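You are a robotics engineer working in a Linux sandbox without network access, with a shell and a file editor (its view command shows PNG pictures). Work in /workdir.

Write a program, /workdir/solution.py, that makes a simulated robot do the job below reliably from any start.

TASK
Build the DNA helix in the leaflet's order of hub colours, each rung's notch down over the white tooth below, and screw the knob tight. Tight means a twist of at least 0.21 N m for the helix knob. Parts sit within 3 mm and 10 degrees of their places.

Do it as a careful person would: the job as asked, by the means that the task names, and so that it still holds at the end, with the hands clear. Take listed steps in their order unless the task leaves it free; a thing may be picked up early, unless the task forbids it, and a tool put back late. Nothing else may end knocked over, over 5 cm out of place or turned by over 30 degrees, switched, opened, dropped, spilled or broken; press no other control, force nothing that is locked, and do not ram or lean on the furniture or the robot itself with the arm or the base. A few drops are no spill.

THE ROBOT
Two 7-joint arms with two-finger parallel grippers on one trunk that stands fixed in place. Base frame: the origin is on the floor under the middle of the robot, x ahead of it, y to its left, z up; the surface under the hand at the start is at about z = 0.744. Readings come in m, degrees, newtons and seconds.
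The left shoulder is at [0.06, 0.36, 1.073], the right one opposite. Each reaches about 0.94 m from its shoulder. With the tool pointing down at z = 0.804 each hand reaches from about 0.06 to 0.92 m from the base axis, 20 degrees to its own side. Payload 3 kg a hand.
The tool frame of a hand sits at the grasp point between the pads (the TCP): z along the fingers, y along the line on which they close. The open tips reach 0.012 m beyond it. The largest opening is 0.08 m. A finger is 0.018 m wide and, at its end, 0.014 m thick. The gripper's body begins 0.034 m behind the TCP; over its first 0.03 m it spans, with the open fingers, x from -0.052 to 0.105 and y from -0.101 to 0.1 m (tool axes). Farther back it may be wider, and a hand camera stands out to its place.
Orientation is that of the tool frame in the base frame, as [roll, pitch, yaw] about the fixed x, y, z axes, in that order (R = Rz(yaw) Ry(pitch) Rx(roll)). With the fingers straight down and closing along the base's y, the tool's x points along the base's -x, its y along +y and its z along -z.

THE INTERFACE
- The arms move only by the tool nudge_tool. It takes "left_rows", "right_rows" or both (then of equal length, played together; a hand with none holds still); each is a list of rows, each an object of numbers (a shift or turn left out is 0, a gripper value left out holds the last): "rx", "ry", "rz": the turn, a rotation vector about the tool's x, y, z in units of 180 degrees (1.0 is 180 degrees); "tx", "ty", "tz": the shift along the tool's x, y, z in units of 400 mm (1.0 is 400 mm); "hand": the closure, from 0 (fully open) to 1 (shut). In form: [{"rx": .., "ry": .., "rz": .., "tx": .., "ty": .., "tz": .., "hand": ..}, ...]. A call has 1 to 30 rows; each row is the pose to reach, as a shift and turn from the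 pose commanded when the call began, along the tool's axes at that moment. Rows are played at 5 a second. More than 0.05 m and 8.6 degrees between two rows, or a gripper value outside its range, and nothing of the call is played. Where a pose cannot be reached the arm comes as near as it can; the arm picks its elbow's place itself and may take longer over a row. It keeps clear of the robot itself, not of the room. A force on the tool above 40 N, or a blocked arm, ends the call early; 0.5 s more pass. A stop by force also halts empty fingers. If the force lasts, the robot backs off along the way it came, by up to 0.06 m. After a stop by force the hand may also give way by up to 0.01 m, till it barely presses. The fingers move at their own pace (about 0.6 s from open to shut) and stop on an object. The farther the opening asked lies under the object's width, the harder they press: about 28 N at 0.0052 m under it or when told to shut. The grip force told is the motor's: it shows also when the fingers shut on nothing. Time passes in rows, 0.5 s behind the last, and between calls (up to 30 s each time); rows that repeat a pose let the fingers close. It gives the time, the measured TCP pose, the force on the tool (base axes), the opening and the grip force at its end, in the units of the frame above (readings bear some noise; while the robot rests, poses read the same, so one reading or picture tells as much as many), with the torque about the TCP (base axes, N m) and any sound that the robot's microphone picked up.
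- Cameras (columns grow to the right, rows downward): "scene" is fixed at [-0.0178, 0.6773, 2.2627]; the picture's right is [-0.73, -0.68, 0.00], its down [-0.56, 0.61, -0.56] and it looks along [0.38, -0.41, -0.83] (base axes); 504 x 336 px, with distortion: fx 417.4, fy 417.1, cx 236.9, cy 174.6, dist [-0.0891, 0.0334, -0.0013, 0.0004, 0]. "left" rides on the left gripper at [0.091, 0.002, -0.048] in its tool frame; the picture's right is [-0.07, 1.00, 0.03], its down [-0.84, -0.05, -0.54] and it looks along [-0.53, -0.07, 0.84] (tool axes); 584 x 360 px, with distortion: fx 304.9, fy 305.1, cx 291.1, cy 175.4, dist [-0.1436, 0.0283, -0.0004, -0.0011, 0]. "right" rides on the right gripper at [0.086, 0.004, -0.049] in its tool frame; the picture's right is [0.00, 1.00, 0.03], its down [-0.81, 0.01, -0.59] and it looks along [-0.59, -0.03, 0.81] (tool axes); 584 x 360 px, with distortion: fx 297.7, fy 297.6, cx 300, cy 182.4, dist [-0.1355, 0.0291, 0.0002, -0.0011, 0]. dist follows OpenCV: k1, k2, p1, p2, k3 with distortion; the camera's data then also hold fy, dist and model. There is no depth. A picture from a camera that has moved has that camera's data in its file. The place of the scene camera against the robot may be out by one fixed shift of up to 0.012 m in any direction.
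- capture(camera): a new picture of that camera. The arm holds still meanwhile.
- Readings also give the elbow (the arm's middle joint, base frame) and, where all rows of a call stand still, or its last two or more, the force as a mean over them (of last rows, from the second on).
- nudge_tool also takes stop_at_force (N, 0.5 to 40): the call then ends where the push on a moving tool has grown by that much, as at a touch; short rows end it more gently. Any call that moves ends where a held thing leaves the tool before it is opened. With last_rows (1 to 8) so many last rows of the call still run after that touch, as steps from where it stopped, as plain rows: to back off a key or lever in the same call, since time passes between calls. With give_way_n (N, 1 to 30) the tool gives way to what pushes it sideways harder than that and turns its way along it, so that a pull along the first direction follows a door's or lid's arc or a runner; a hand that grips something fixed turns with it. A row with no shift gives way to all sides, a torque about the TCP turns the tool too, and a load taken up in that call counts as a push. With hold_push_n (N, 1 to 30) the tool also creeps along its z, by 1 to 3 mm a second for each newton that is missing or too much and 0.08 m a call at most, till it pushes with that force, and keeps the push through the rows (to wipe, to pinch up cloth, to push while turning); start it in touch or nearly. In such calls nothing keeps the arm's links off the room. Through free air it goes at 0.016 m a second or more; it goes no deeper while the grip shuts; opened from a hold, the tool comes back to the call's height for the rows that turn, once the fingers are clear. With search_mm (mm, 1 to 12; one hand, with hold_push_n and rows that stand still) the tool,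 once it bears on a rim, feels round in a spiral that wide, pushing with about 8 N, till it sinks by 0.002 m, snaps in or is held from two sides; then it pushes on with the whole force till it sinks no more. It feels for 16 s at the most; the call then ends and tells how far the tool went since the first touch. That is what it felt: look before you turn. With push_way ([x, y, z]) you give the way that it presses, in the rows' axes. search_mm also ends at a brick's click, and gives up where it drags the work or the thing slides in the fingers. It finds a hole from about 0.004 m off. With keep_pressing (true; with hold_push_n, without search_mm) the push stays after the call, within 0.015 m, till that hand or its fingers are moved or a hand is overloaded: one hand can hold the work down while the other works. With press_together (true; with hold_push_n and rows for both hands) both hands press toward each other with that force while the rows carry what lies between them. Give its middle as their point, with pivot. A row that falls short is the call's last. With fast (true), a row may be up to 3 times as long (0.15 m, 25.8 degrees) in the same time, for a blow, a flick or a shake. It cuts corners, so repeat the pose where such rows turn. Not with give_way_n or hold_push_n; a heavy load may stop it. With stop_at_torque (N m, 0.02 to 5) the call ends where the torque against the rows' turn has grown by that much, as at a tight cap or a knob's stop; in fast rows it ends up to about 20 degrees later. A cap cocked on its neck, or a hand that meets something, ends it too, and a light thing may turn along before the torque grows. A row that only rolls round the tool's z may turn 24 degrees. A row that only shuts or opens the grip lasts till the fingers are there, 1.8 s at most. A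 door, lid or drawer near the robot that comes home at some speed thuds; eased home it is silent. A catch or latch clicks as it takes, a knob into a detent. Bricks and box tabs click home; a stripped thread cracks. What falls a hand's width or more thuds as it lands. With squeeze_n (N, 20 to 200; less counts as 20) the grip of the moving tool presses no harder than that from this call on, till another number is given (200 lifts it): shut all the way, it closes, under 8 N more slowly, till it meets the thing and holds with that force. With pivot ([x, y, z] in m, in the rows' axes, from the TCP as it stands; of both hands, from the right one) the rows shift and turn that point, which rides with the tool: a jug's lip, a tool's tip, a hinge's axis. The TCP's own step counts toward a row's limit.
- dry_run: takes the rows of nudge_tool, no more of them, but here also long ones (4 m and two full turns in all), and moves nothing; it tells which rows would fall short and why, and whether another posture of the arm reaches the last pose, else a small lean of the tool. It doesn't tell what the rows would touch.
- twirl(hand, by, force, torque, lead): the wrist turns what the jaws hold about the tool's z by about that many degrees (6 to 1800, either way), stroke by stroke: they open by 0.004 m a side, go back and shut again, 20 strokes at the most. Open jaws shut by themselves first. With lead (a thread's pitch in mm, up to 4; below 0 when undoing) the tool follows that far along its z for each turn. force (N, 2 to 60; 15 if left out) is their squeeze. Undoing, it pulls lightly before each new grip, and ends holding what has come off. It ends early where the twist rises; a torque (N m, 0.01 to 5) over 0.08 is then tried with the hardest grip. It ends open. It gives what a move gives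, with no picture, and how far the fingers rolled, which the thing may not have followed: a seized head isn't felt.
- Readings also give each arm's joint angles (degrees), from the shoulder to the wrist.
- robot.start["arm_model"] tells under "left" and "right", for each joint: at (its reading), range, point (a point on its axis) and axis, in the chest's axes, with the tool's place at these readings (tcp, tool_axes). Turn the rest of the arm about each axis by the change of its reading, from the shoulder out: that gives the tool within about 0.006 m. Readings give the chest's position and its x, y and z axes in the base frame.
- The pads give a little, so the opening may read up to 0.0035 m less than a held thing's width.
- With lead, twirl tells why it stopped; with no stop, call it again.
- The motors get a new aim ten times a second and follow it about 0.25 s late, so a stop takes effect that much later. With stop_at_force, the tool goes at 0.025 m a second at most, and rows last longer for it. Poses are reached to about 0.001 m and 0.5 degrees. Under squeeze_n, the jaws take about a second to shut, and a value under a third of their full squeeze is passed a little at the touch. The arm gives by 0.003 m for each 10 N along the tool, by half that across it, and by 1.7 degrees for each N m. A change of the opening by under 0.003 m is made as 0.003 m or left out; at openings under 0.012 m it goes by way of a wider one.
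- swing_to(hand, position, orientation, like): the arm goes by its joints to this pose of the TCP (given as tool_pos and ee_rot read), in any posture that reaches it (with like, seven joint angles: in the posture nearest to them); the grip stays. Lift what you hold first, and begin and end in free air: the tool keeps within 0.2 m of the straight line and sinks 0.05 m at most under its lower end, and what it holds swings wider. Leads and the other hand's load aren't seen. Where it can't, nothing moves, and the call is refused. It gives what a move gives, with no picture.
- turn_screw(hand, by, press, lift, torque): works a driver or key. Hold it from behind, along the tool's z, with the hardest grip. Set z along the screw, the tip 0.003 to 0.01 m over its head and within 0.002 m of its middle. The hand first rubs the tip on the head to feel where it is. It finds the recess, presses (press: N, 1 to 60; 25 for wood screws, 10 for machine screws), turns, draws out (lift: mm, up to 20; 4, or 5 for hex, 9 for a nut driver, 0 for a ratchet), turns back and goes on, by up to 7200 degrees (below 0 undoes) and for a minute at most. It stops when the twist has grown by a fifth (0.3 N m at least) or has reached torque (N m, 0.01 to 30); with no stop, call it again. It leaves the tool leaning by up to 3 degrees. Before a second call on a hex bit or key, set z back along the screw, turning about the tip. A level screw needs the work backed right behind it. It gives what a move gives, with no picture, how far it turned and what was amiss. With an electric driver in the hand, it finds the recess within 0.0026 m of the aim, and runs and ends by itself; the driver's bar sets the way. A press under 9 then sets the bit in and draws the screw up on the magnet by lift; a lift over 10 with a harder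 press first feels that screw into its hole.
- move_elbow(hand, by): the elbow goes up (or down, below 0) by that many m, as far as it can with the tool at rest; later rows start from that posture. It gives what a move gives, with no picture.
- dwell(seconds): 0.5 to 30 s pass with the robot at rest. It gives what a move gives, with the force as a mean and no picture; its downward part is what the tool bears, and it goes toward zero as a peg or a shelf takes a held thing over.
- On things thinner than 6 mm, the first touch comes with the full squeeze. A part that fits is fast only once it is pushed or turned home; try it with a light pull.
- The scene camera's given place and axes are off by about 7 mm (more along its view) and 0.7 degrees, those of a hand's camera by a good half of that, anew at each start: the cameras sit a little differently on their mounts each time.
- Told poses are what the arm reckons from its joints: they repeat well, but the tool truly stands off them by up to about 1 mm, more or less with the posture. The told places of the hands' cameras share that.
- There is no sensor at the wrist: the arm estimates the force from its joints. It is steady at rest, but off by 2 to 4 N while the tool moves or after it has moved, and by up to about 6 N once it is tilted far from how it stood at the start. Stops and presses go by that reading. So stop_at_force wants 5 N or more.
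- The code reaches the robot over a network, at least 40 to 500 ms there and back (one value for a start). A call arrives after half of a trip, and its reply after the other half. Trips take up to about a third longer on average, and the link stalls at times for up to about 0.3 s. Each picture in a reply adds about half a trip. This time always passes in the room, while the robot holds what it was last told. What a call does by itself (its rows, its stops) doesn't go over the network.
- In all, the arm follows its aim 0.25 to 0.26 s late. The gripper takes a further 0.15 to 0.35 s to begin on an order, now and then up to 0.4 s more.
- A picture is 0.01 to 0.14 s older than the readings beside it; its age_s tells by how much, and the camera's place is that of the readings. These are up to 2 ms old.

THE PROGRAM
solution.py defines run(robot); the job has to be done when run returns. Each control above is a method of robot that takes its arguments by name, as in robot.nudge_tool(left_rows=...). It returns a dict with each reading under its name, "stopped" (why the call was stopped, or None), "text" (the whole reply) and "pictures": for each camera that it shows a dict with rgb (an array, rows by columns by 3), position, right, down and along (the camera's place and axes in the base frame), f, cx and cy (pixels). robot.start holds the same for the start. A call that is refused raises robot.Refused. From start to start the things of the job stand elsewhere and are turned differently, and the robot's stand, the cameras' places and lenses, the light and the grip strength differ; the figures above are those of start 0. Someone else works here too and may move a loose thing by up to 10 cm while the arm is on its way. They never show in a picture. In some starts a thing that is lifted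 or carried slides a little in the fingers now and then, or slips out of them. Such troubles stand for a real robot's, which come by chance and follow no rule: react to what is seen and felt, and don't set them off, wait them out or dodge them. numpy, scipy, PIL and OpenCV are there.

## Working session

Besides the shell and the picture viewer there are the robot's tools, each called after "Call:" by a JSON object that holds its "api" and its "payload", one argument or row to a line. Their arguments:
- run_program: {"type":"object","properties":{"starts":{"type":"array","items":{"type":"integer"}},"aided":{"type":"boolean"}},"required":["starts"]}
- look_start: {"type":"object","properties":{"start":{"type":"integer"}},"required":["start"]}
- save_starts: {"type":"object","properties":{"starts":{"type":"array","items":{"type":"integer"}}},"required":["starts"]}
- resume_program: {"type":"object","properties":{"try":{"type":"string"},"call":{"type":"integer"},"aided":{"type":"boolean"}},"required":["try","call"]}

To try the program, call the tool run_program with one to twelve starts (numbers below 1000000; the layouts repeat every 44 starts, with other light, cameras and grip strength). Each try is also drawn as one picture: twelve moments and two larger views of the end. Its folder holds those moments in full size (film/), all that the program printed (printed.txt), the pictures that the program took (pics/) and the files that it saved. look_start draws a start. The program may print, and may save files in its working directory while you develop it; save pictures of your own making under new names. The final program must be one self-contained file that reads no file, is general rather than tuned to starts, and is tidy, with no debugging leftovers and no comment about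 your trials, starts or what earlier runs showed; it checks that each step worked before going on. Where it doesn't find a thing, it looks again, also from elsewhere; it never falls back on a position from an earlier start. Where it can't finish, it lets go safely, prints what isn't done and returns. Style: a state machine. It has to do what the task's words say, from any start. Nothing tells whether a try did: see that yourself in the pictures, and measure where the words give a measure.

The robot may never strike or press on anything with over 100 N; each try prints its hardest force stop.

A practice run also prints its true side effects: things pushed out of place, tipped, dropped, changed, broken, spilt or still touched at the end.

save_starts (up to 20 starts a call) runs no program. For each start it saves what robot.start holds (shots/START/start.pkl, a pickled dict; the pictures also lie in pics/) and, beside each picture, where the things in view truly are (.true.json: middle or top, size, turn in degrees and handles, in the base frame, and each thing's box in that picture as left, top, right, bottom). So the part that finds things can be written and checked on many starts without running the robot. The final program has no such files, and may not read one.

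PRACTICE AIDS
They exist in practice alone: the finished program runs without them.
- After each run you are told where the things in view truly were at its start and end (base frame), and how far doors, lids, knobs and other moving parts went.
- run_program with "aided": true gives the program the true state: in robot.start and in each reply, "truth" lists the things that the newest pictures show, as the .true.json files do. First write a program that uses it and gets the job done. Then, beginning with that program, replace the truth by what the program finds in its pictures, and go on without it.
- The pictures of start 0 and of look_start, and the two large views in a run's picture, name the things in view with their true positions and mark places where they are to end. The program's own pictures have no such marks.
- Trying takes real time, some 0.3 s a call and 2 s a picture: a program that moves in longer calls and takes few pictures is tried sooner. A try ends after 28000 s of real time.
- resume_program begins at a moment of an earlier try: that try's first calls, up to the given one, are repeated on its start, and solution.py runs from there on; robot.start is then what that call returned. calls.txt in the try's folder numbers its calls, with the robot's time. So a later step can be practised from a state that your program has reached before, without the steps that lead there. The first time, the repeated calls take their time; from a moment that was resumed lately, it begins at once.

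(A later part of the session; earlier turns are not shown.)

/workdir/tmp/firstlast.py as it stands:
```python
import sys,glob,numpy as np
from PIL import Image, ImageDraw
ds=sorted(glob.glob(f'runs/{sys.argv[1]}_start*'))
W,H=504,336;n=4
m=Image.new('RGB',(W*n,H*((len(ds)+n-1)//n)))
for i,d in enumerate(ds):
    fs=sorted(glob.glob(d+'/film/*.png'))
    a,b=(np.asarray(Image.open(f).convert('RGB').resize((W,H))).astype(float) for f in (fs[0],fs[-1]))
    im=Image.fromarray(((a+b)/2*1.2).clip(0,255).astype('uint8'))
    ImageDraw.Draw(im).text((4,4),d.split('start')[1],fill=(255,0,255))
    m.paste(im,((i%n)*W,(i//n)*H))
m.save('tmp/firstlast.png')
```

Call:
{"api": "run_program", "payload": {
  "starts": [34,7052,7106,7162,7213,7219,7267,7321,7375,7422,7474,7500]
}}

```text
start 34: the program ran to its end; ended at 1910 s after 1135 calls; force stops 0; side effects: none; picture: runs/053_start34/film.png
truly, at the start (base frame, m): helix stand middle [0.59, -0.068, 0.829], turned -165.0 degrees; helix rung middle [0.739, 0.226, 0.747], turned 160.0 degrees; helix rung middle [0.641, 0.26, 0.747], turned 58.0 degrees; helix rung middle [0.58, -0.261, 0.747], turned 85.0 degrees; helix rung middle [0.619, -0.401, 0.747], turned 107.0 degrees; helix rung middle [0.71, 0.056, 0.747], turned -114.0 degrees; helix rung middle [0.648, -0.254, 0.747], turned 77.0 degrees; helix rung middle [0.555, -0.398, 0.747], turned -91.0 degrees; helix rung middle [0.639, 0.106, 0.747], turned -126.0 degrees; helix rung middle [0.716, -0.269, 0.747], turned 89.0 degrees; helix rung middle [0.591, 0.131, 0.747], turned 55.0 degrees; helix knob middle [0.73, -0.457, 0.748], turned -176.0 degrees; left rung tray middle [0.678, 0.166, 0.742], turned -115.0 degrees; right rung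 tray middle [0.639, -0.334, 0.742], turned -91.0 degrees; helix leaflet middle [0.901, -0.104, 0.866], turned -98.0 degrees
truly, at the end (base frame, m): helix stand middle [0.59, -0.068, 0.829], turned -167.0 degrees; helix rung middle [0.59, -0.068, 0.844], turned 13.0 degrees; helix rung middle [0.59, -0.068, 0.874], turned 84.0 degrees; helix rung middle [0.59, -0.068, 0.799], turned -96.0 degrees; helix rung middle [0.59, -0.068, 0.814], turned -59.0 degrees; helix rung middle [0.59, -0.068, 0.829], turned -23.0 degrees; helix rung middle [0.59, -0.068, 0.769], turned -167.0 degrees; helix rung middle [0.59, -0.068, 0.859], turned 48.0 degrees; helix rung middle [0.59, -0.067, 0.784], turned -132.0 degrees; helix rung middle [0.59, -0.068, 0.889], turned 122.0 degrees; helix rung middle [0.59, -0.067, 0.904], turned 156.0 degrees; helix knob middle [0.59, -0.068, 0.92], turned 58.0 degrees; right rung tray middle [0.639, -0.334, 0.742], turned -91.0 degrees
The leaflet's order: red, blue, green, yellow, yellow, red, green, blue, red, yellow
FETCH: the red rung did not come into the hand
ALIGN: the yellow rung has slid in the fingers
The helix is built, and the knob took a twist of 0.30 N m.

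start 7052: the program ran to its end; ended at 1803 s after 1109 calls; force stops 0; side effects: none; picture: runs/053_start7052/film.png
truly, at the start (base frame, m): helix stand middle [0.736, -0.063, 0.829], turned -90.0 degrees; helix rung middle [0.84, -0.234, 0.747], turned -51.0 degrees; helix rung middle [0.712, 0.096, 0.747], turned -96.0 degrees; helix rung middle [0.619, 0.247, 0.747], turned 78.0 degrees; helix rung middle [0.775, 0.149, 0.747], turned 81.0 degrees; helix rung middle [0.766, -0.245, 0.747], turned 103.0 degrees; helix rung middle [0.72, 0.266, 0.747], turned 133.0 degrees; helix rung middle [0.74, -0.393, 0.747], turned 64.0 degrees; helix rung middle [0.824, -0.366, 0.747], turned 102.0 degrees; helix rung middle [0.707, -0.263, 0.747], turned 113.0 degrees; helix rung middle [0.633, 0.088, 0.747], turned -92.0 degrees; helix knob middle [0.901, -0.437, 0.748], turned -47.0 degrees; left rung tray middle [0.696, 0.18, 0.742], turned -79.0 degrees; right rung tray middle [0.789, -0.322, 0.742], turned -78.0 degrees
truly, at the end (base frame, m): helix stand middle [0.736, -0.063, 0.829], turned -90.0 degrees; helix rung middle [0.736, -0.063, 0.844], turned 91.0 degrees; helix rung middle [0.735, -0.063, 0.784], turned -53.0 degrees; helix rung middle [0.736, -0.063, 0.799], turned -17.0 degrees; helix rung middle [0.735, -0.063, 0.829], turned 54.0 degrees; helix rung middle [0.736, -0.062, 0.904], turned -126.0 degrees; helix rung middle [0.736, -0.062, 0.889], turned -162.0 degrees; helix rung middle [0.735, -0.063, 0.859], turned 127.0 degrees; helix rung middle [0.736, -0.063, 0.874], turned 163.0 degrees; helix rung middle [0.736, -0.062, 0.769], turned -89.0 degrees; helix rung middle [0.735, -0.062, 0.814], turned 19.0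 degrees; helix knob middle [0.736, -0.063, 0.92], turned -51.0 degrees
The leaflet's order: red, blue, green, yellow, yellow, red, green, blue, red, yellow
THREAD: the red rung has slid in the fingers
FETCH: the yellow rung did not come into the hand
The helix is built, and the knob took a twist of 0.31 N m.

start 7106: the program ran to its end; ended at 1790 s after 1041 calls; force stops 0; side effects: none; picture: runs/053_start7106/film.png
truly, at the start (base frame, m): helix stand middle [0.719, -0.105, 0.836], turned -88.0 degrees; helix rung middle [0.634, -0.434, 0.754], turned 70.0 degrees; helix rung middle [0.751, -0.325, 0.754], turned 94.0 degrees; helix rung middle [0.823, -0.326, 0.754], turned 76.0 degrees; helix rung middle [0.718, -0.465, 0.754], turned -115.0 degrees; helix rung middle [0.782, 0.193, 0.754], turned -160.0 degrees; helix rung middle [0.821, 0.055, 0.754], turned 77.0 degrees; helix rung middle [0.661, 0.055, 0.754], turned -98.0 degrees; helix rung middle [0.675, -0.297, 0.754], turned 67.0 degrees; helix rung middle [0.678, 0.221, 0.754], turned -119.0 degrees; helix rung middle [0.746, 0.081, 0.754], turned 76.0 degrees; helix knob middle [0.863, -0.514, 0.751], turned -60.0 degrees; right rung tray middle [0.732, -0.376, 0.749], turned -103.0 degrees; left rung tray middle [0.743, 0.136, 0.749], turned -90.0 degrees
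truly, at the end (base frame, m): helix stand middle [0.719, -0.104, 0.836], turned -89.0 degrees; helix rung middle [0.719, -0.103, 0.851], turned 90.0 degrees; helix rung middle [0.719, -0.103, 0.881], turned 163.0 degrees; helix rung middle [0.719, -0.104, 0.806], turned -17.0 degrees; helix rung middle [0.719, -0.104, 0.911], turned -125.0 degrees; helix rung middle [0.719, -0.104, 0.821], turned 19.0 degrees; helix rung middle [0.719, -0.104, 0.896], turned -162.0 degrees; helix rung middle [0.719, -0.103, 0.866], turned 127.0 degrees; helix rung middle [0.72, -0.103, 0.791], turned -53.0 degrees; helix rung middle [0.719, -0.104, 0.776], turned -89.0 degrees; helix rung middle [0.72, -0.104, 0.836], turned 55.0 degrees; helix knob middle [0.719, -0.104, 0.927], turned 157.0 degrees
The leaflet's order: red, blue, green, yellow, yellow, red, green, blue, red, yellow
ALIGN: the left arm was stopped: stopped in row 9 (left hand): the held thing left the tool; the commanded pose is now the measured one
The helix is built, and the knob took a twist of 0.34 N m.

start 7162: the program ran to its end; ended at 2081 s after 1108 calls; force stops 0; side effects: none; picture: runs/053_start7162/film.png
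truly, at the start (base frame, m): helix stand middle [0.59, -0.069, 0.829], turned -165.0 degrees; helix rung middle [0.739, 0.226, 0.747], turned 160.0 degrees; helix rung middle [0.641, 0.259, 0.747], turned 58.0 degrees; helix rung middle [0.58, -0.262, 0.747], turned 85.0 degrees; helix rung middle [0.619, -0.401, 0.747], turned 107.0 degrees; helix rung middle [0.71, 0.056, 0.747], turned -114.0 degrees; helix rung middle [0.648, -0.254, 0.747], turned 77.0 degrees; helix rung middle [0.555, -0.398, 0.747], turned -91.0 degrees; helix rung middle [0.639, 0.106, 0.747], turned -126.0 degrees; helix rung middle [0.716, -0.27, 0.747], turned 89.0 degrees; helix rung middle [0.591, 0.131, 0.747], turned 55.0 degrees; helix knob middle [0.73, -0.457, 0.748], turned -176.0 degrees; right rung tray middle [0.639, -0.334, 0.742], turned -91.0 degrees; left rung tray middle [0.678, 0.166, 0.742], turned -115.0 degrees
truly, at the end (base frame, m): helix stand middle [0.59, -0.069, 0.829], turned -166.0 degrees; helix rung middle [0.59, -0.069, 0.844], turned 14.0 degrees; helix rung middle [0.59, -0.069, 0.784], turned -130.0 degrees; helix rung middle [0.59, -0.069, 0.799], turned -94.0 degrees; helix rung middle [0.59, -0.069, 0.814], turned -58.0 degrees; helix rung middle [0.59, -0.069, 0.904], turned 158.0 degrees; helix rung middle [0.59, -0.069, 0.769], turned -166.0 degrees; helix rung middle [0.59, -0.069, 0.859], turned 50.0 degrees; helix rung middle [0.59, -0.069, 0.874], turned 86.0 degrees; helix rung middle [0.59, -0.069, 0.889], turned 121.0 degrees; helix rung middle [0.59, -0.069, 0.829], turned -22.0 degrees; helix knob middle [0.59, -0.069, 0.92], turned 136.0 degrees; right rung tray middle [0.639, -0.334, 0.742], turned -91.0 degrees
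The leaflet's order: red, blue, green, yellow, yellow, red, green, blue, red, yellow
FETCH: the blue rung did not come into the hand
FETCH: the right arm was stopped: stopped in row 18 (right hand): the held thing left the tool; the commanded pose is now the measured one
ALIGN: the knob has slid in the fingers
The helix is built, and the knob took a twist of 0.41 N m.

start 7213: the program ran to its end; ended at 1842 s after 1115 calls; force stops 0; side effects: none; picture: runs/053_start7213/film.png
truly, at the start (base frame, m): helix stand middle [0.685, -0.051, 0.845], turned -94.0 degrees; helix rung middle [0.699, -0.226, 0.763], turned 86.0 degrees; helix rung middle [0.693, 0.301, 0.763], turned 62.0 degrees; helix rung middle [0.691, 0.142, 0.763], turned 110.0 degrees; helix rung middle [0.665, -0.386, 0.763], turned -77.0 degrees; helix rung middle [0.759, 0.151, 0.763], turned -68.0 degrees; helix rung middle [0.634, 0.141, 0.763], turned 108.0 degrees; helix rung middle [0.641, -0.248, 0.763], turned 80.0 degrees; helix rung middle [0.6, 0.277, 0.763], turned 98.0 degrees; helix rung middle [0.768, -0.238, 0.763], turned 105.0 degrees; helix rung middle [0.724, -0.381, 0.763], turned -85.0 degrees; helix knob middle [0.809, -0.421, 0.764], turned -19.0 degrees; right rung tray middle [0.716, -0.294, 0.758], turned -84.0 degrees; left rung tray middle [0.672, 0.215, 0.758], turned -76.0 degrees; helix leaflet middle [0.973, -0.048, 0.883], turned -84.0 degrees
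truly, at the end (base frame, m): helix stand middle [0.685, -0.051, 0.845], turned -94.0 degrees; helix rung middle [0.684, -0.051, 0.785], turned -94.0 degrees; helix rung middle [0.685, -0.051, 0.89], turned 158.0 degrees; helix rung middle [0.685, -0.051, 0.815], turned -22.0 degrees; helix rung middle [0.685, -0.051, 0.92], turned -130.0 degrees; helix rung middle [0.684, -0.051, 0.83], turned 14.0 degrees; helix rung middle [0.684, -0.051, 0.905], turned -167.0 degrees; helix rung middle [0.684, -0.051, 0.875], turned 121.0 degrees; helix rung middle [0.685, -0.052, 0.8], turned -59.0 degrees; helix rung middle [0.685, -0.052, 0.86], turned 86.0 degrees; helix rung middle [0.685, -0.051, 0.845], turned 50.0 degrees; helix knob middle [0.685, -0.051, 0.936], turned -129.0 degrees
The leaflet's order: red, blue, green, yellow, yellow, red, green, blue, red, yellow
FETCH: the red rung did not come into the hand
FETCH: the left arm was stopped: stopped in row 11 (left hand): the held thing left the tool; the commanded pose is now the measured one
FETCH: the right arm was stopped: stopped in row 6 (right hand): the held thing left the tool; the commanded pose is now the measured one
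The helix is built, and the knob took a twist of 0.31 N m.

start 7219: the program ran to its end; ended at 2160 s after 1019 calls; force stops 0; side effects: none; picture: runs/053_start7219/film.png
truly, at the start (base frame, m): helix stand middle [0.746, 0.053, 0.838], turned -11.0 degrees; helix rung middle [0.772, 0.43, 0.756], turned -120.0 degrees; helix rung middle [0.772, -0.268, 0.756], turned -63.0 degrees; helix rung middle [0.667, 0.402, 0.756], turned 98.0 degrees; helix rung middle [0.729, -0.121, 0.756], turned 129.0 degrees; helix rung middle [0.801, -0.114, 0.756], turned -76.0 degrees; helix rung middle [0.819, 0.309, 0.756], turned -82.0 degrees; helix rung middle [0.691, 0.263, 0.756], turned -100.0 degrees; helix rung middle [0.86, -0.072, 0.756], turned -84.0 degrees; helix rung middle [0.831, -0.245, 0.756], turned -68.0 degrees; helix rung middle [0.752, 0.285, 0.756], turned 92.0 degrees; helix knob middle [0.889, -0.2, 0.757], turned -85.0 degrees; left rung tray middle [0.733, 0.347, 0.75], turned -78.0 degrees; right rung tray middle [0.811, -0.174, 0.75], turned -78.0 degrees
truly, at the end (base frame, m): helix stand middle [0.746, 0.053, 0.838], turned -11.0 degrees; helix rung middle [0.746, 0.053, 0.853], turned 170.0 degrees; helix rung middle [0.746, 0.053, 0.793], turned 26.0 degrees; helix rung middle [0.747, 0.053, 0.868], turned -155.0 degrees; helix rung middle [0.746, 0.053, 0.838], turned 133.0 degrees; helix rung middle [0.746, 0.052, 0.913], turned -47.0 degrees; helix rung middle [0.746, 0.053, 0.778], turned -10.0 degrees; helix rung middle [0.746, 0.053, 0.808], turned 62.0 degrees; helix rung middle [0.747, 0.053, 0.883], turned -119.0 degrees; helix rung middle [0.746, 0.053, 0.898], turned -83.0 degrees;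 helix rung middle [0.746, 0.053, 0.823], turned 98.0 degrees; helix knob middle [0.746, 0.053, 0.929], turned -146.0 degrees
The leaflet's order: red, blue, green, yellow, yellow, red, green, blue, red, yellow
FETCH: the red rung did not come into the hand
The helix is built, and the knob took a twist of 0.33 N m.

start 7267: the program ran to its end; ended at 1889 s after 1034 calls; force stops 0; side effects: none; picture: runs/053_start7267/film.png
truly, at the start (base frame, m): helix stand middle [0.694, 0.013, 0.837], turned 101.0 degrees; helix rung middle [0.676, 0.372, 0.755], turned 88.0 degrees; helix rung middle [0.624, 0.208, 0.755], turned 105.0 degrees; helix rung middle [0.74, -0.175, 0.755], turned -85.0 degrees; helix rung middle [0.673, -0.317, 0.755], turned 94.0 degrees; helix rung middle [0.806, -0.168, 0.755], turned 90.0 degrees; helix rung middle [0.777, 0.223, 0.755], turned -84.0 degrees; helix rung middle [0.777, -0.304, 0.755], turned 74.0 degrees; helix rung middle [0.691, 0.216, 0.755], turned -91.0 degrees; helix rung middle [0.678, -0.156, 0.755], turned 106.0 degrees; helix rung middle [0.616, 0.356, 0.755], turned -85.0 degrees; helix knob middle [0.901, -0.293, 0.752], turned -49.0 degrees; left rung tray middle [0.686, 0.28, 0.75], turned -81.0 degrees; right rung tray middle [0.751, -0.244, 0.75], turned -87.0 degrees
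truly, at the end (base frame, m): helix stand middle [0.695, 0.014, 0.837], turned 99.0 degrees; helix rung middle [0.695, 0.013, 0.777], turned 100.0 degrees; helix rung middle [0.695, 0.014, 0.792], turned 136.0 degrees; helix rung middle [0.695, 0.013, 0.807], turned 172.0 degrees; helix rung middle [0.695, 0.013, 0.912], turned 64.0 degrees; helix rung middle [0.695, 0.013, 0.822], turned -152.0 degrees; helix rung middle [0.695, 0.013, 0.897], turned 27.0 degrees; helix rung middle [0.695, 0.013, 0.867], turned -44.0 degrees; helix rung middle [0.695, 0.013, 0.882], turned -8.0 degrees; helix rung middle [0.695, 0.014, 0.852], turned -80.0 degrees; helix rung middle [0.695, 0.014, 0.837], turned -116.0 degrees; helix knob middle [0.695, 0.014, 0.928], turned 48.0 degrees
The leaflet's order: red, blue, green, yellow, yellow, red, green, blue, red, yellow
ALIGN: the red rung has slid in the fingers
FETCH: the right arm was stopped: stopped in row 22 (right hand): the held thing left the tool; the commanded pose is now the measured one
The helix is built, and the knob took a twist of 0.36 N m.

start 7321: the program ran to its end; ended at 1875 s after 968 calls; force stops 0; side effects: none; picture: runs/053_start7321/film.png
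truly, at the start (base frame, m): helix stand middle [0.686, -0.141, 0.836], turned -120.0 degrees; helix rung middle [0.771, -0.356, 0.754], turned 104.0 degrees; helix rung middle [0.618, -0.478, 0.754], turned -59.0 degrees; helix rung middle [0.637, 0.049, 0.754], turned -114.0 degrees; helix rung middle [0.7, -0.329, 0.754], turned -97.0 degrees; helix rung middle [0.639, -0.311, 0.754], turned 98.0 degrees; helix rung middle [0.771, -0.017, 0.754], turned -108.0 degrees; helix rung middle [0.724, -0.449, 0.754], turned -18.0 degrees; helix rung middle [0.716, 0.024, 0.754], turned 64.0 degrees; helix rung middle [0.793, 0.132, 0.754], turned 51.0 degrees; helix rung middle [0.708, 0.185, 0.754], turned -134.0 degrees; helix knob middle [0.817, -0.493, 0.751], turned -159.0 degrees; right rung tray middle [0.689, -0.41, 0.748], turned -101.0 degrees; left rung tray middle [0.747, 0.092, 0.748], turned -114.0 degrees
truly, at the end (base frame, m): helix stand middle [0.685, -0.141, 0.836], turned -120.0 degrees; helix rung middle [0.686, -0.141, 0.776], turned -119.0 degrees; helix rung middle [0.685, -0.142, 0.791], turned -84.0 degrees; helix rung middle [0.685, -0.141, 0.866], turned 97.0 degrees; helix rung middle [0.685, -0.141, 0.821], turned -11.0 degrees; helix rung middle [0.685, -0.141, 0.91], turned -155.0 degrees; helix rung middle [0.685, -0.142, 0.851], turned 60.0 degrees; helix rung middle [0.685, -0.142, 0.806], turned -47.0 degrees; helix rung middle [0.685, -0.141, 0.881], turned 133.0 degrees; helix rung middle [0.686, -0.141, 0.896], turned 169.0 degrees; helix rung middle [0.685, -0.141, 0.836], turned 24.0 degrees; helix knob middle [0.685, -0.141, 0.926], turned -157.0 degrees
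The leaflet's order: red, blue, green, yellow, yellow, red, green, blue, red, yellow
THREAD: the right arm does not get to [ 0.755 -0.154  0.969]
The helix is built, and the knob took a twist of 0.32 N m.

start 7375: the program ran to its end; ended at 1502 s after 890 calls; force stops 0; side effects: none; picture: runs/053_start7375/film.png
truly, at the start (base frame, m): helix stand middle [0.735, -0.248, 0.844], turned 9.0 degrees; helix rung middle [0.683, 0.044, 0.762], turned -67.0 degrees; helix rung middle [0.705, -0.579, 0.762], turned 78.0 degrees; helix rung middle [0.509, -0.61, 0.758], turned 104.0 degrees; helix rung middle [0.68, -0.084, 0.762], turned 85.0 degrees; helix rung middle [0.627, -0.587, 0.762], turned -73.0 degrees; helix rung middle [0.829, -0.054, 0.762], turned -69.0 degrees; helix rung middle [0.758, -0.061, 0.762], turned 93.0 degrees; helix rung middle [0.695, -0.456, 0.762], turned -114.0 degrees; helix rung middle [0.746, 0.085, 0.762], turned -66.0 degrees; helix rung middle [0.614, -0.449, 0.762], turned 87.0 degrees; helix knob middle [0.818, -0.638, 0.759], turned -3.0 degrees; left rung tray middle [0.749, -0.003, 0.756], turned -85.0 degrees; right rung tray middle [0.697, -0.526, 0.756], turned -95.0 degrees
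truly, at the end (base frame, m): helix stand middle [0.735, -0.248, 0.844], turned 9.0 degrees; helix rung middle [0.734, -0.248, 0.784], turned 10.0 degrees; helix rung middle [0.735, -0.248, 0.799], turned 46.0 degrees; helix rung middle [0.735, -0.248, 0.814], turned 82.0 degrees; helix rung middle [0.735, -0.248, 0.829], turned 118.0 degrees; helix rung middle [0.735, -0.247, 0.844], turned 154.0 degrees; helix rung middle [0.735, -0.247, 0.903], turned -62.0 degrees; helix rung middle [0.734, -0.248, 0.873], turned -135.0 degrees; helix rung middle [0.735, -0.247, 0.888], turned -98.0 degrees; helix rung middle [0.734, -0.248, 0.859], turned -170.0 degrees; helix rung middle [0.734, -0.247, 0.918], turned -26.0 degrees; helix knob middle [0.735, -0.248, 0.934], turned 15.0 degrees
The leaflet's order: red, blue, green, yellow, yellow, red, green, blue, red, yellow
FETCH: the red rung did not come into the hand
The helix is built, and the knob took a twist of 0.34 N m.

start 7422: the program ran to its end; ended at 1606 s after 930 calls; force stops 0; side effects: none; picture: runs/053_start7422/film.png
truly, at the start (base frame, m): helix stand middle [0.666, -0.037, 0.838], turned -5.0 degrees; helix rung middle [0.745, -0.264, 0.756], turned 82.0 degrees; helix rung middle [0.749, 0.117, 0.756], turned -101.0 degrees; helix rung middle [0.638, -0.391, 0.756], turned 86.0 degrees; helix rung middle [0.57, -0.359, 0.756], turned -88.0 degrees; helix rung middle [0.817, 0.089, 0.756], turned 58.0 degrees; helix rung middle [0.819, 0.247, 0.756], turned 49.0 degrees; helix rung middle [0.674, 0.168, 0.756], turned 62.0 degrees; helix rung middle [0.683, -0.238, 0.756], turned 91.0 degrees; helix rung middle [0.606, -0.232, 0.756], turned -96.0 degrees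; helix rung middle [0.728, 0.284, 0.756], turned -122.0 degrees; helix knob middle [0.711, -0.436, 0.757], turned 129.0 degrees; right rung tray middle [0.656, -0.305, 0.75], turned -106.0 degrees; left rung tray middle [0.78, 0.194, 0.75], turned -115.0 degrees
truly, at the end (base frame, m): helix stand middle [0.665, -0.038, 0.838], turned -6.0 degrees; helix rung middle [0.665, -0.038, 0.897], turned -77.0 degrees; helix rung middle [0.665, -0.038, 0.793], turned 31.0 degrees; helix rung middle [0.665, -0.038, 0.808], turned 66.0 degrees; helix rung middle [0.665, -0.038, 0.823], turned 103.0 degrees; helix rung middle [0.665, -0.038, 0.912], turned -42.0 degrees; helix rung middle [0.665, -0.039, 0.853], turned 175.0 degrees; helix rung middle [0.665, -0.039, 0.867], turned -149.0 degrees; helix rung middle [0.665, -0.039, 0.882], turned -113.0 degrees; helix rung middle [0.666, -0.039, 0.778], turned -5.0 degrees; helix rung middle [0.665, -0.038, 0.838], turned 139.0 degrees; helix knob middle [0.665, -0.038, 0.928], turned 67.0 degrees
The leaflet's order: red, blue, green, yellow, yellow, red, green, blue, red, yellow
The helix is built, and the knob took a twist of 0.34 N m.

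start 7474: the program ran to its end; ended at 1924 s after 1144 calls; force stops 0; side effects: none; picture: runs/053_start7474/film.png
truly, at the start (base frame, m): helix stand middle [0.726, 0.007, 0.84], turned -48.0 degrees; helix rung middle [0.757, -0.21, 0.758], turned 80.0 degrees; helix rung middle [0.647, 0.322, 0.758], turned 121.0 degrees; helix rung middle [0.705, -0.343, 0.758], turned -91.0 degrees; helix rung middle [0.823, -0.181, 0.758], turned 107.0 degrees; helix rung middle [0.741, 0.182, 0.758], turned 119.0 degrees; helix rung middle [0.792, -0.353, 0.758], turned -90.0 degrees; helix rung middle [0.716, 0.327, 0.758], turned 97.0 degrees; helix rung middle [0.812, 0.202, 0.758], turned 95.0 degrees; helix rung middle [0.684, 0.165, 0.758], turned 114.0 degrees; helix rung middle [0.692, -0.207, 0.758], turned -92.0 degrees; helix knob middle [0.847, -0.281, 0.759], turned -93.0 degrees; left rung tray middle [0.733, 0.254, 0.753], turned -77.0 degrees
truly, at the end (base frame, m): helix stand middle [0.726, 0.008, 0.84], turned -50.0 degrees; helix rung middle [0.726, 0.008, 0.855], turned 130.0 degrees; helix rung middle [0.726, 0.007, 0.795], turned -14.0 degrees; helix rung middle [0.726, 0.008, 0.87], turned 167.0 degrees; helix rung middle [0.726, 0.008, 0.84], turned 95.0 degrees; helix rung middle [0.726, 0.007, 0.825], turned 58.0 degrees; helix rung middle [0.726, 0.008, 0.9], turned -120.0 degrees; helix rung middle [0.726, 0.007, 0.81], turned 22.0 degrees; helix rung middle [0.726, 0.008, 0.885], turned -158.0 degrees; helix rung middle [0.726, 0.007, 0.78], turned -50.0 degrees; helix rung middle [0.727, 0.008, 0.915], turned -86.0 degrees; helix knob middle [0.726, 0.008, 0.931], turned -156.0 degrees
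The leaflet's order: red, blue, green, yellow, yellow, red, green, blue, red, yellow
FETCH: the left arm was stopped: stopped in row 4 (left hand): the held thing left the tool; the commanded pose is now the measured one
FETCH: the left arm was stopped: stopped in row 5 (left hand): the held thing left the tool; the commanded pose is now the measured one
The helix is built, and the knob took a twist of 0.31 N m.

start 7500: the program ran to its end; ended at 1778 s after 951 calls; force stops 0; side effects: none; picture: runs/053_start7500/film.png
truly, at the start (base frame, m): helix stand middle [0.666, -0.039, 0.842], turned 172.0 degrees; helix rung middle [0.643, 0.162, 0.76], turned -103.0 degrees; helix rung middle [0.746, -0.224, 0.76], turned -77.0 degrees; helix rung middle [0.724, 0.164, 0.76], turned 71.0 degrees; helix rung middle [0.786, 0.13, 0.76], turned 83.0 degrees; helix rung middle [0.747, 0.302, 0.76], turned 86.0 degrees; helix rung middle [0.761, -0.363, 0.76], turned 94.0 degrees; helix rung middle [0.661, 0.303, 0.76], turned -91.0 degrees; helix rung middle [0.682, -0.369, 0.76], turned -66.0 degrees; helix rung middle [0.669, -0.216, 0.76], turned -71.0 degrees; helix rung middle [0.813, -0.236, 0.76], turned 89.0 degrees; helix knob middle [0.824, -0.377, 0.761], turned 10.0 degrees; left rung tray middle [0.728, 0.225, 0.754], turned -98.0 degrees; right rung tray middle [0.742, -0.297, 0.754], turned -85.0 degrees
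truly, at the end (base frame, m): helix stand middle [0.666, -0.039, 0.842], turned 171.0 degrees; helix rung middle [0.666, -0.039, 0.782], turned 172.0 degrees; helix rung middle [0.666, -0.039, 0.887], turned 63.0 degrees; helix rung middle [0.666, -0.039, 0.812], turned -116.0 degrees; helix rung middle [0.666, -0.039, 0.827], turned -80.0 degrees; helix rung middle [0.666, -0.039, 0.842], turned -44.0 degrees; helix rung middle [0.666, -0.039, 0.857], turned -9.0 degrees; helix rung middle [0.666, -0.039, 0.872], turned 27.0 degrees; helix rung middle [0.666, -0.039, 0.797], turned -152.0 degrees; helix rung middle [0.666, -0.039, 0.902], turned 101.0 degrees; helix rung middle [0.666, -0.039, 0.917], turned 135.0 degrees; helix knob middle [0.666, -0.039, 0.933], turned -22.0 degrees
The leaflet's order: red, blue, green, yellow, yellow, red, green, blue, red, yellow
The helix is built, and the knob took a twist of 0.30 N m.
```

```bash
cd /workdir && md5sum solution.py tmp/solution_v14.py && ls runs/053_start7052 runs/053_start7052/film && ls runs/053_start7052/pics | sort -n | tail -12 && python3 tmp/firstlast.py 053 && ls tmp/*.py | head -80; tail -5 runs/053_start7052/calls.txt
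```

```text
d8eb586b7fef5094f3d7c9d18e88de1b  solution.py
d8eb586b7fef5094f3d7c9d18e88de1b  tmp/solution_v14.py
runs/053_start7052:
calls.txt
film
film.png
pics
printed.txt
solution.py

runs/053_start7052/film:
00_0s.png
01_51s.png
02_100s.png
03_171s.png
04_277s.png
05_435s.png
06_600s.png
07_827s.png
08_1020s.png
09_1262s.png
10_1474s.png
11_1803s.png
1098_right.json
1098_right.png
1102_right.json
1102_right.png
1158_left.json
1158_left.png
1162_left.json
1162_left.png
1168_right.json
1168_right.png
1172_right.json
1172_right.png
tmp/a1.py
tmp/a2.py
tmp/a3.py
tmp/a4.py
tmp/a5.py
tmp/a6.py
tmp/a7.py
tmp/a8.py
tmp/a9.py
tmp/b1.py
tmp/b2.py
tmp/b3.py
tmp/b4.py
tmp/bias.py
tmp/c1.py
tmp/c2.py
tmp/c3.py
tmp/c4.py
tmp/c5.py
tmp/c6.py
tmp/d34.py
tmp/e.py
tmp/e10.py
tmp/e11.py
tmp/e12.py
tmp/e13.py
tmp/e14.py
tmp/e15.py
tmp/e16.py
tmp/e50.py
tmp/e51.py
tmp/e52.py
tmp/e9.py
tmp/ed13.py
tmp/ed14.py
tmp/extra.py
tmp/f1.py
tmp/f2.py
tmp/f3.py
tmp/f4.py
tmp/f5.py
tmp/firstlast.py
tmp/g1.py
tmp/g10.py
tmp/g2.py
tmp/g3.py
tmp/g4.py
tmp/g5.py
tmp/g6.py
tmp/g7.py
tmp/g8.py
tmp/g9.py
tmp/h1.py
tmp/j.py
tmp/j1.py
tmp/j2.py
tmp/j3.py
tmp/j4.py
tmp/j5.py
tmp/j6.py
tmp/k1.py
tmp/k2.py
tmp/k3.py
tmp/k4.py
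tmp/k5.py
tmp/knobplans.py
tmp/knobtest.py
tmp/lay.py
tmp/m1.py
tmp/m2.py
tmp/m3.py
tmp/m4.py
tmp/n1.py
tmp/n2.py
tmp/ortho.py
tmp/q1.py
tmp/q10.py
tmp/q11.py
tmp/q12.py
tmp/q13.py
1105 1797.2 s nudge_tool
1106 1799.5 s move_elbow
1107 1800.2 s nudge_tool
1108 1800.2 s capture
1109 1803.3 s nudge_tool
```

View /workdir/tmp/firstlast.png

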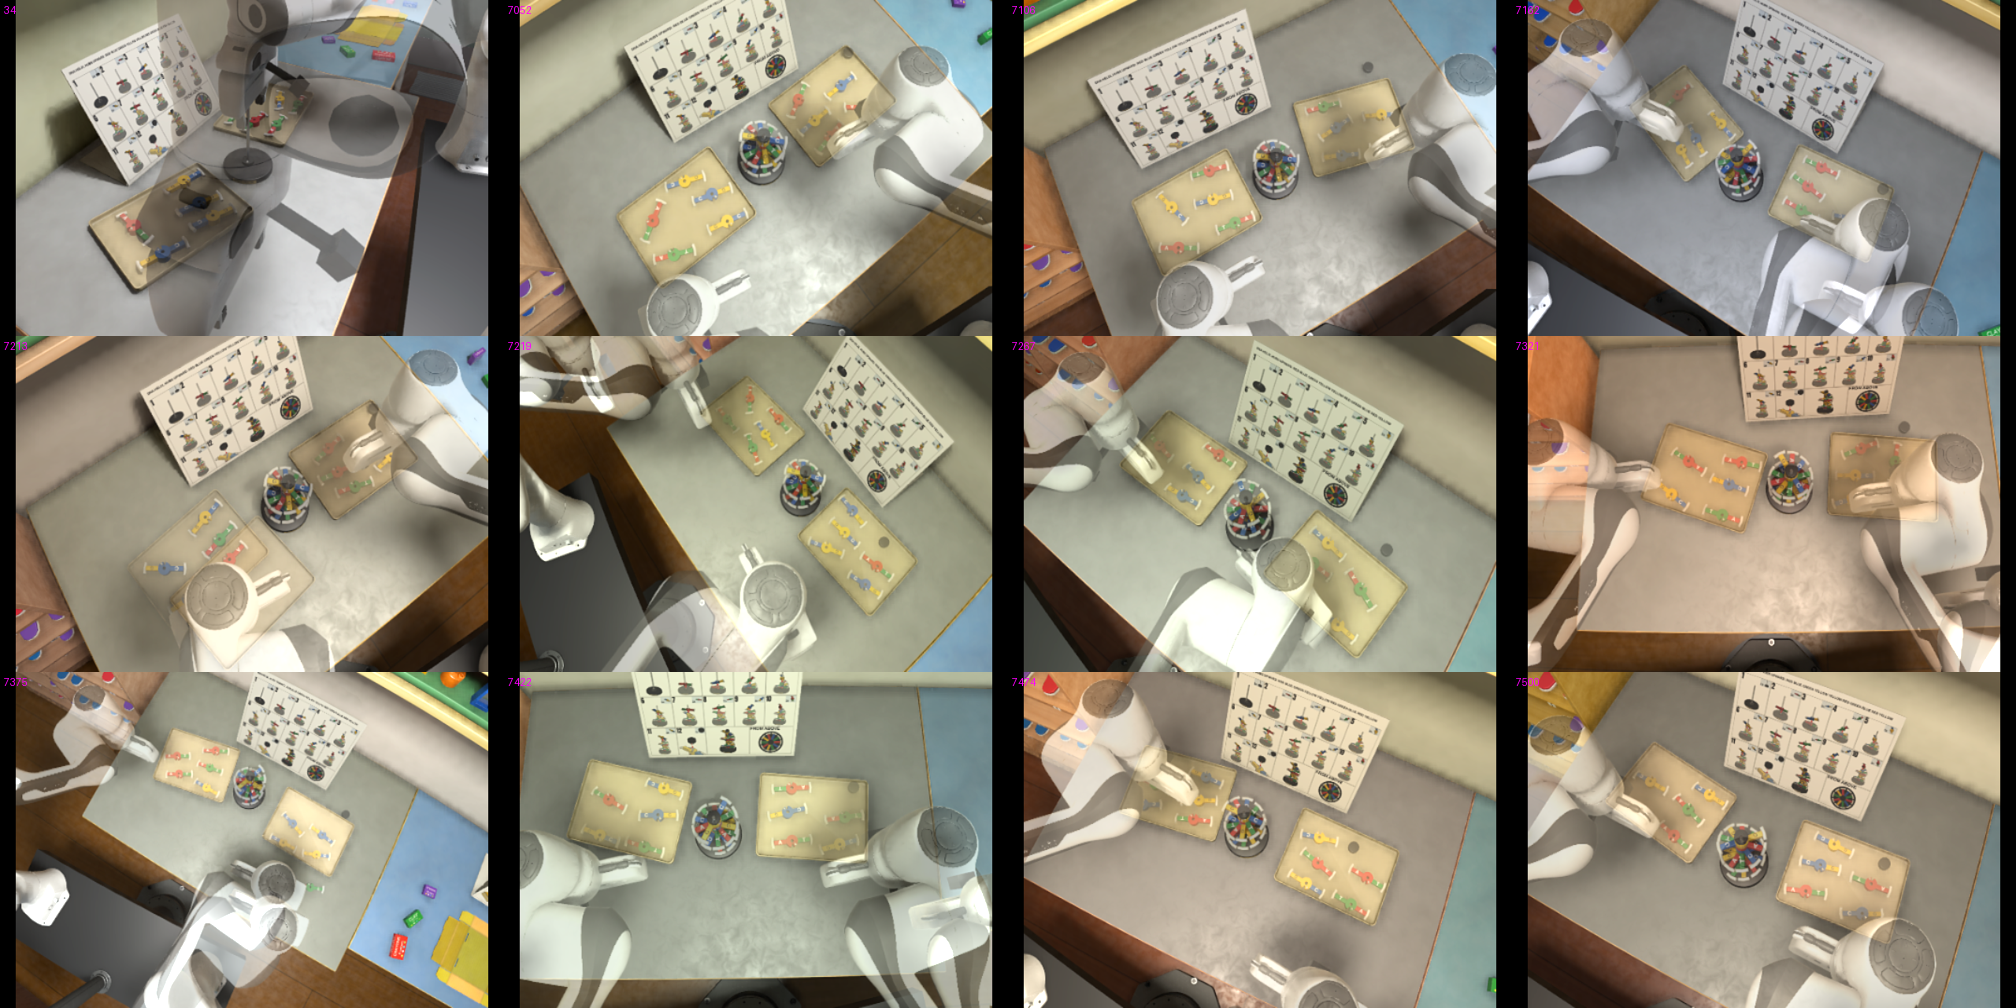

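View /workdir/runs/053_start7213/film.png

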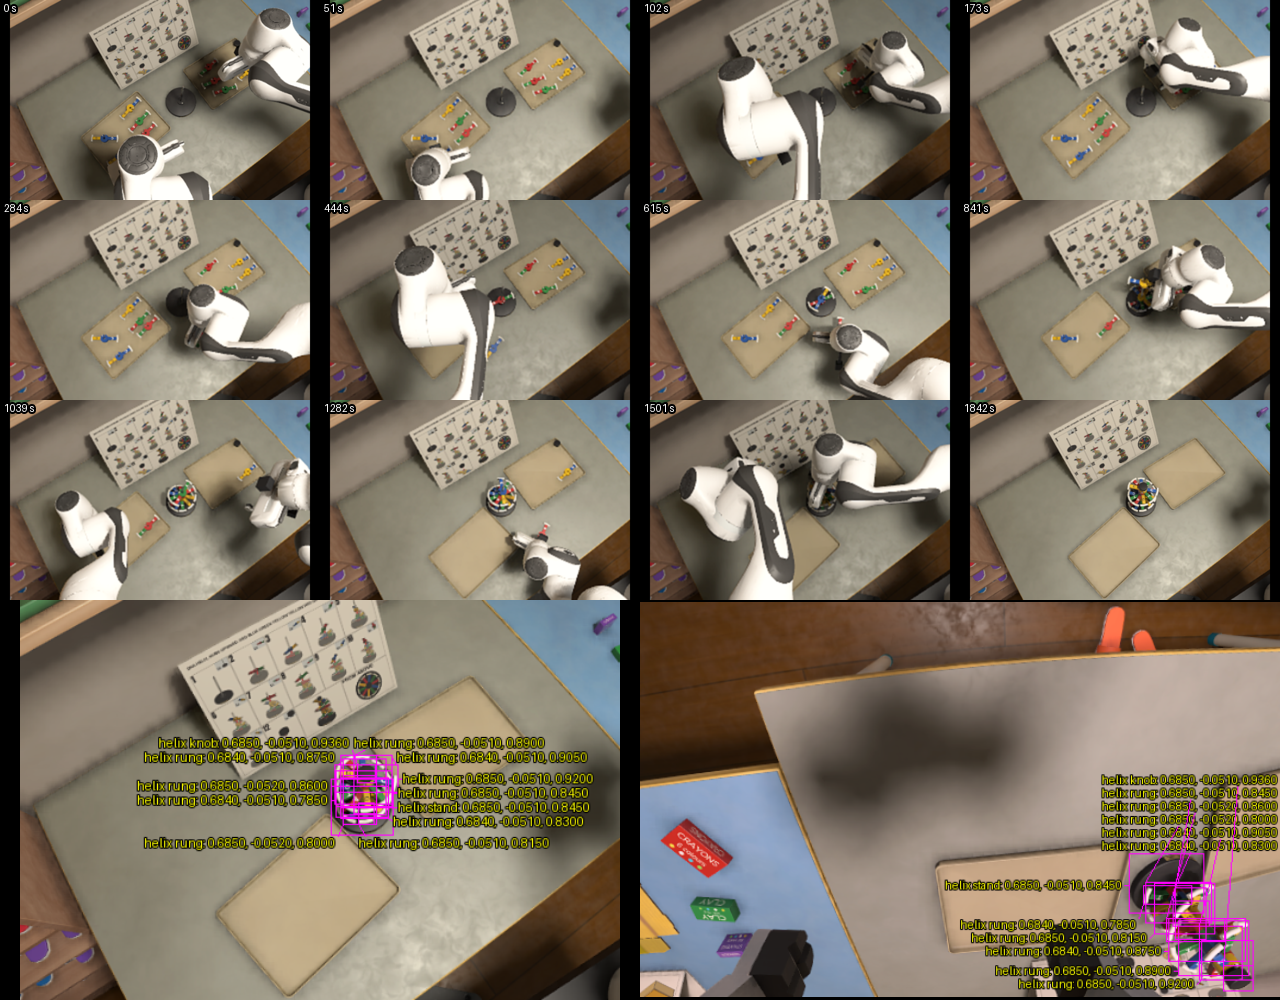

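```bash
cd /workdir && cat tmp/win.py; awk '$2>=1035 && $2<=1290' runs/053_start7213/calls.txt | awk '{printf "%s %s %s; ", $1,$2,substr($4,1,5)} END{print ""}'; python3 tmp/win.py runs/053_start7213 1035 1290 tmp/w.png; cat runs/053_start7213/printed.txt
```

```text
import sys,glob,json
from PIL import Image, ImageDraw
d,t0,t1,out=sys.argv[1],float(sys.argv[2]),float(sys.argv[3]),sys.argv[4]
caps=[l.split() for l in open(d+'/calls.txt') if 'capture' in l]
fs=sorted([f for f in glob.glob(d+'/pics/*.png') if not f.split('/')[-1].startswith('000')],key=lambda f:int(f.split('/')[-1].split('_')[0]))
print(len(caps),len(fs))
sel=[(c,f) for c,f in zip(caps,fs) if t0<=float(c[1])<=t1]
W,H=467,288;n=4
m=Image.new('RGB',(W*n,H*((len(sel)+n-1)//n)))
for i,(c,f) in enumerate(sel):
    im=Image.open(f).convert('RGB').rotate(180).resize((W,H))
    j=json.load(open(f[:-4]+'.json'))
    ImageDraw.Draw(im).text((4,4),f"call {c[0]} {c[1]}s {f.split('/')[-1]}",fill=(255,0,255))
    print(c[0],c[1],f.split('/')[-1],j['position'],j['along'])
    m.paste(im,((i%n)*W,(i//n)*H))
m.save(out)
660 1035.3 nudge; 661 1036.1 nudge; 662 1036.2 captu; 663 1039.1 nudge; 664 1039.9 nudge; 665 1040.0 captu; 666 1042.5 nudge; 667 1044.1 nudge; 668 1044.9 nudge; 669 1049.0 nudge; 670 1050.0 nudge; 671 1051.0 move_; 672 1052.0 nudge; 673 1052.8 nudge; 674 1052.9 captu; 675 1054.2 nudge; 676 1056.8 nudge; 677 1058.0 nudge; 678 1058.8 nudge; 679 1060.6 nudge; 680 1065.4 nudge; 681 1066.8 nudge; 682 1070.6 nudge; 683 1072.2 nudge; 684 1072.3 captu; 685 1073.2 nudge; 686 1073.3 captu; 687 1074.4 nudge; 688 1078.6 nudge; 689 1079.4 nudge; 690 1079.5 captu; 691 1080.6 nudge; 692 1081.6 nudge; 693 1084.0 nudge; 694 1086.2 nudge; 695 1088.8 nudge; 696 1089.8 nudge; 697 1090.6 nudge; 698 1092.8 nudge; 699 1094.4 nudge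; 700 1095.2 nudge; 701 1096.0 nudge; 702 1096.0 captu; 703 1098.6 nudge; 704 1099.4 nudge; 705 1099.5 captu; 706 1102.8 nudge; 707 1104.2 nudge; 708 1105.0 nudge; 709 1107.2 nudge; 710 1108.0 nudge; 711 1108.1 captu; 712 1109.4 nudge; 713 1110.4 nudge; 714 1111.4 nudge; 715 1114.0 nudge; 716 1115.2 nudge; 717 1116.0 nudge; 718 1117.8 nudge; 719 1121.0 nudge; 720 1122.4 nudge; 721 1123.4 nudge; 722 1124.4 nudge; 723 1125.4 nudge; 724 1126.4 nudge; 725 1127.4 nudge; 726 1128.8 nudge; 727 1129.8 nudge; 728 1130.6 nudge; 729 1132.5 nudge; 730 1136.4 nudge; 731 1140.0 nudge; 732 1140.8 nudge; 733 1140.9 captu; 734 1143.6 nudge; 735 1144.5 nudge; 736 1144.6 captu; 737 1147.2 nudge; 738 1148.0 nudge; 739 1148.1 captu; 740 1150.8 nudge; 741 1151.6 nudge; 742 1151.7 captu; 743 1154.1 nudge; 744 1154.9 nudge; 745 1161.0 nudge; 746 1162.0 nudge; 747 1163.0 nudge; 748 1164.2 nudge; 749 1166.8 nudge; 750 1168.0 nudge; 751 1168.8 nudge; 752 1170.5 nudge; 753 1173.0 nudge; 754 1174.3 nudge; 755 1177.3 nudge; 756 1178.5 nudge; 757 1179.3 nudge; 758 1181.1 nudge; 759 1184.9 nudge; 760 1186.5 nudge; 761 1187.3 nudge; 762 1188.1 nudge; 763 1188.2 captu; 764 1189.7 nudge; 765 1190.5 nudge; 766 1193.7 nudge; 767 1194.6 move_; 768 1195.4 nudge; 769 1195.5 captu; 770 1196.8 nudge; 771 1199.4 nudge; 772 1200.6 nudge; 773 1201.4 nudge; 774 1203.3 nudge; 775 1204.3 nudge; 776 1205.5 nudge; 777 1206.3 nudge; 778 1212.9 nudge; 779 1214.3 nudge; 780 1217.1 nudge; 781 1218.2 move_; 782 1219.2 nudge; 783 1226.0 swing; 784 1228.8 nudge; 785 1230.2 nudge; 786 1230.9 nudge; 787 1231.7 nudge; 788 1231.8 captu; 789 1233.3 nudge; 790 1234.2 nudge; 791 1234.3 captu; 792 1236.3 nudge; 793 1237.9 nudge; 794 1238.7 nudge; 795 1239.6 nudge; 796 1239.7 captu; 797 1241.2 nudge; 798 1242.0 nudge; 799 1242.0 captu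; 800 1248.8 nudge; 801 1249.6 nudge; 802 1249.7 captu; 803 1252.7 nudge; 804 1254.0 move_; 805 1254.8 nudge; 806 1254.9 captu; 807 1257.5 nudge; 808 1258.3 nudge; 809 1258.4 captu; 810 1261.3 nudge; 811 1262.1 nudge; 812 1262.2 captu; 813 1266.1 nudge; 814 1267.5 nudge; 815 1268.3 nudge; 816 1270.1 nudge; 817 1271.2 nudge; 818 1272.1 move_; 819 1273.2 nudge; 820 1274.2 nudge; 821 1275.0 move_; 822 1276.0 nudge; 823 1276.9 move_; 824 1277.7 nudge; 825 1277.8 captu; 826 1279.1 nudge; 827 1281.7 nudge; 828 1282.9 nudge; 829 1283.9 nudge; 830 1285.7 nudge; 831 1289.8 nudge; 
175 175
662 1036.2 715_left.png [0.5996, 0.0905, 0.9558] [0.4616, -0.7431, -0.4846]
665 1040.0 719_left.png [0.6164, 0.308, 0.9374] [0.4415, -0.0503, -0.8959]
674 1052.9 728_left.png [0.759, 0.4155, 0.8263] [-0.4083, -0.7743, -0.4835]
684 1072.3 738_right.png [0.5942, -0.3171, 1.0822] [0.2894, 0.8499, -0.4404]
686 1073.3 740_left.png [0.5632, 0.0014, 0.9718] [0.8105, -0.3295, -0.4841]
690 1079.5 744_right.png [0.5942, -0.317, 1.0822] [0.2894, 0.85, -0.4403]
702 1096.0 757_left.png [0.5272, 0.0159, 0.9635] [0.8354, -0.3419, -0.4304]
705 1099.5 760_left.png [0.5819, 0.1506, 0.9381] [0.4113, -0.1682, -0.8959]
711 1108.1 766_left.png [0.6434, 0.1709, 0.8678] [0.1754, -0.532, -0.8284]
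733 1140.9 788_right.png [0.4356, -0.0868, 0.9156] [0.4457, 0.3999, -0.8009]
736 1144.6 791_right.png [0.5553, -0.1227, 0.9596] [-0.1605, 0.5061, -0.8474]
739 1148.1 794_right.png [0.4206, -0.099, 0.9001] [0.5203, 0.4593, -0.72]
742 1151.7 797_right.png [0.3772, 0.0518, 0.8758] [0.7352, -0.331, -0.5916]
763 1188.2 819_right.png [0.4315, -0.1771, 0.9368] [0.3362, 0.2291, -0.9135]
769 1195.5 825_right.png [0.3998, -0.0255, 0.8192] [0.5985, -0.6091, -0.5205]
788 1231.8 845_left.png [0.4957, 0.1738, 1.1983] [0.279, -0.0043, -0.9602]
791 1234.3 848_left.png [0.5591, 0.1743, 1.18] [0.515, -0.0048, -0.8571]
796 1239.7 853_right.png [0.485, -0.2942, 1.2028] [0.2396, 0.046, -0.9698]
799 1242.0 856_right.png [0.548, -0.2939, 1.1814] [0.4821, 0.045, -0.8749]
802 1249.7 859_right.png [0.42, -0.1738, 0.9367] [0.3306, 0.2384, -0.9131]
806 1254.9 863_right.png [0.4975, -0.2842, 0.8763] [-0.0993, 0.8003, -0.5913]
809 1258.4 866_right.png [0.3679, -0.2019, 0.9011] [0.5822, 0.3754, -0.7212]
812 1262.2 869_right.png [0.3475, -0.0469, 0.8759] [0.6825, -0.4372, -0.5857]
825 1277.8 882_right.png [0.4016, -0.0089, 0.8192] [0.5203, -0.6785, -0.5186]
The leaflet's order: red, blue, green, yellow, yellow, red, green, blue, red, yellow
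FETCH: the red rung did not come into the hand
FETCH: the left arm was stopped: stopped in row 11 (left hand): the held thing left the tool; the commanded pose is now the measured one
FETCH: the right arm was stopped: stopped in row 6 (right hand): the held thing left the tool; the commanded pose is now the measured one
The helix is built, and the knob took a twist of 0.31 N m.
```

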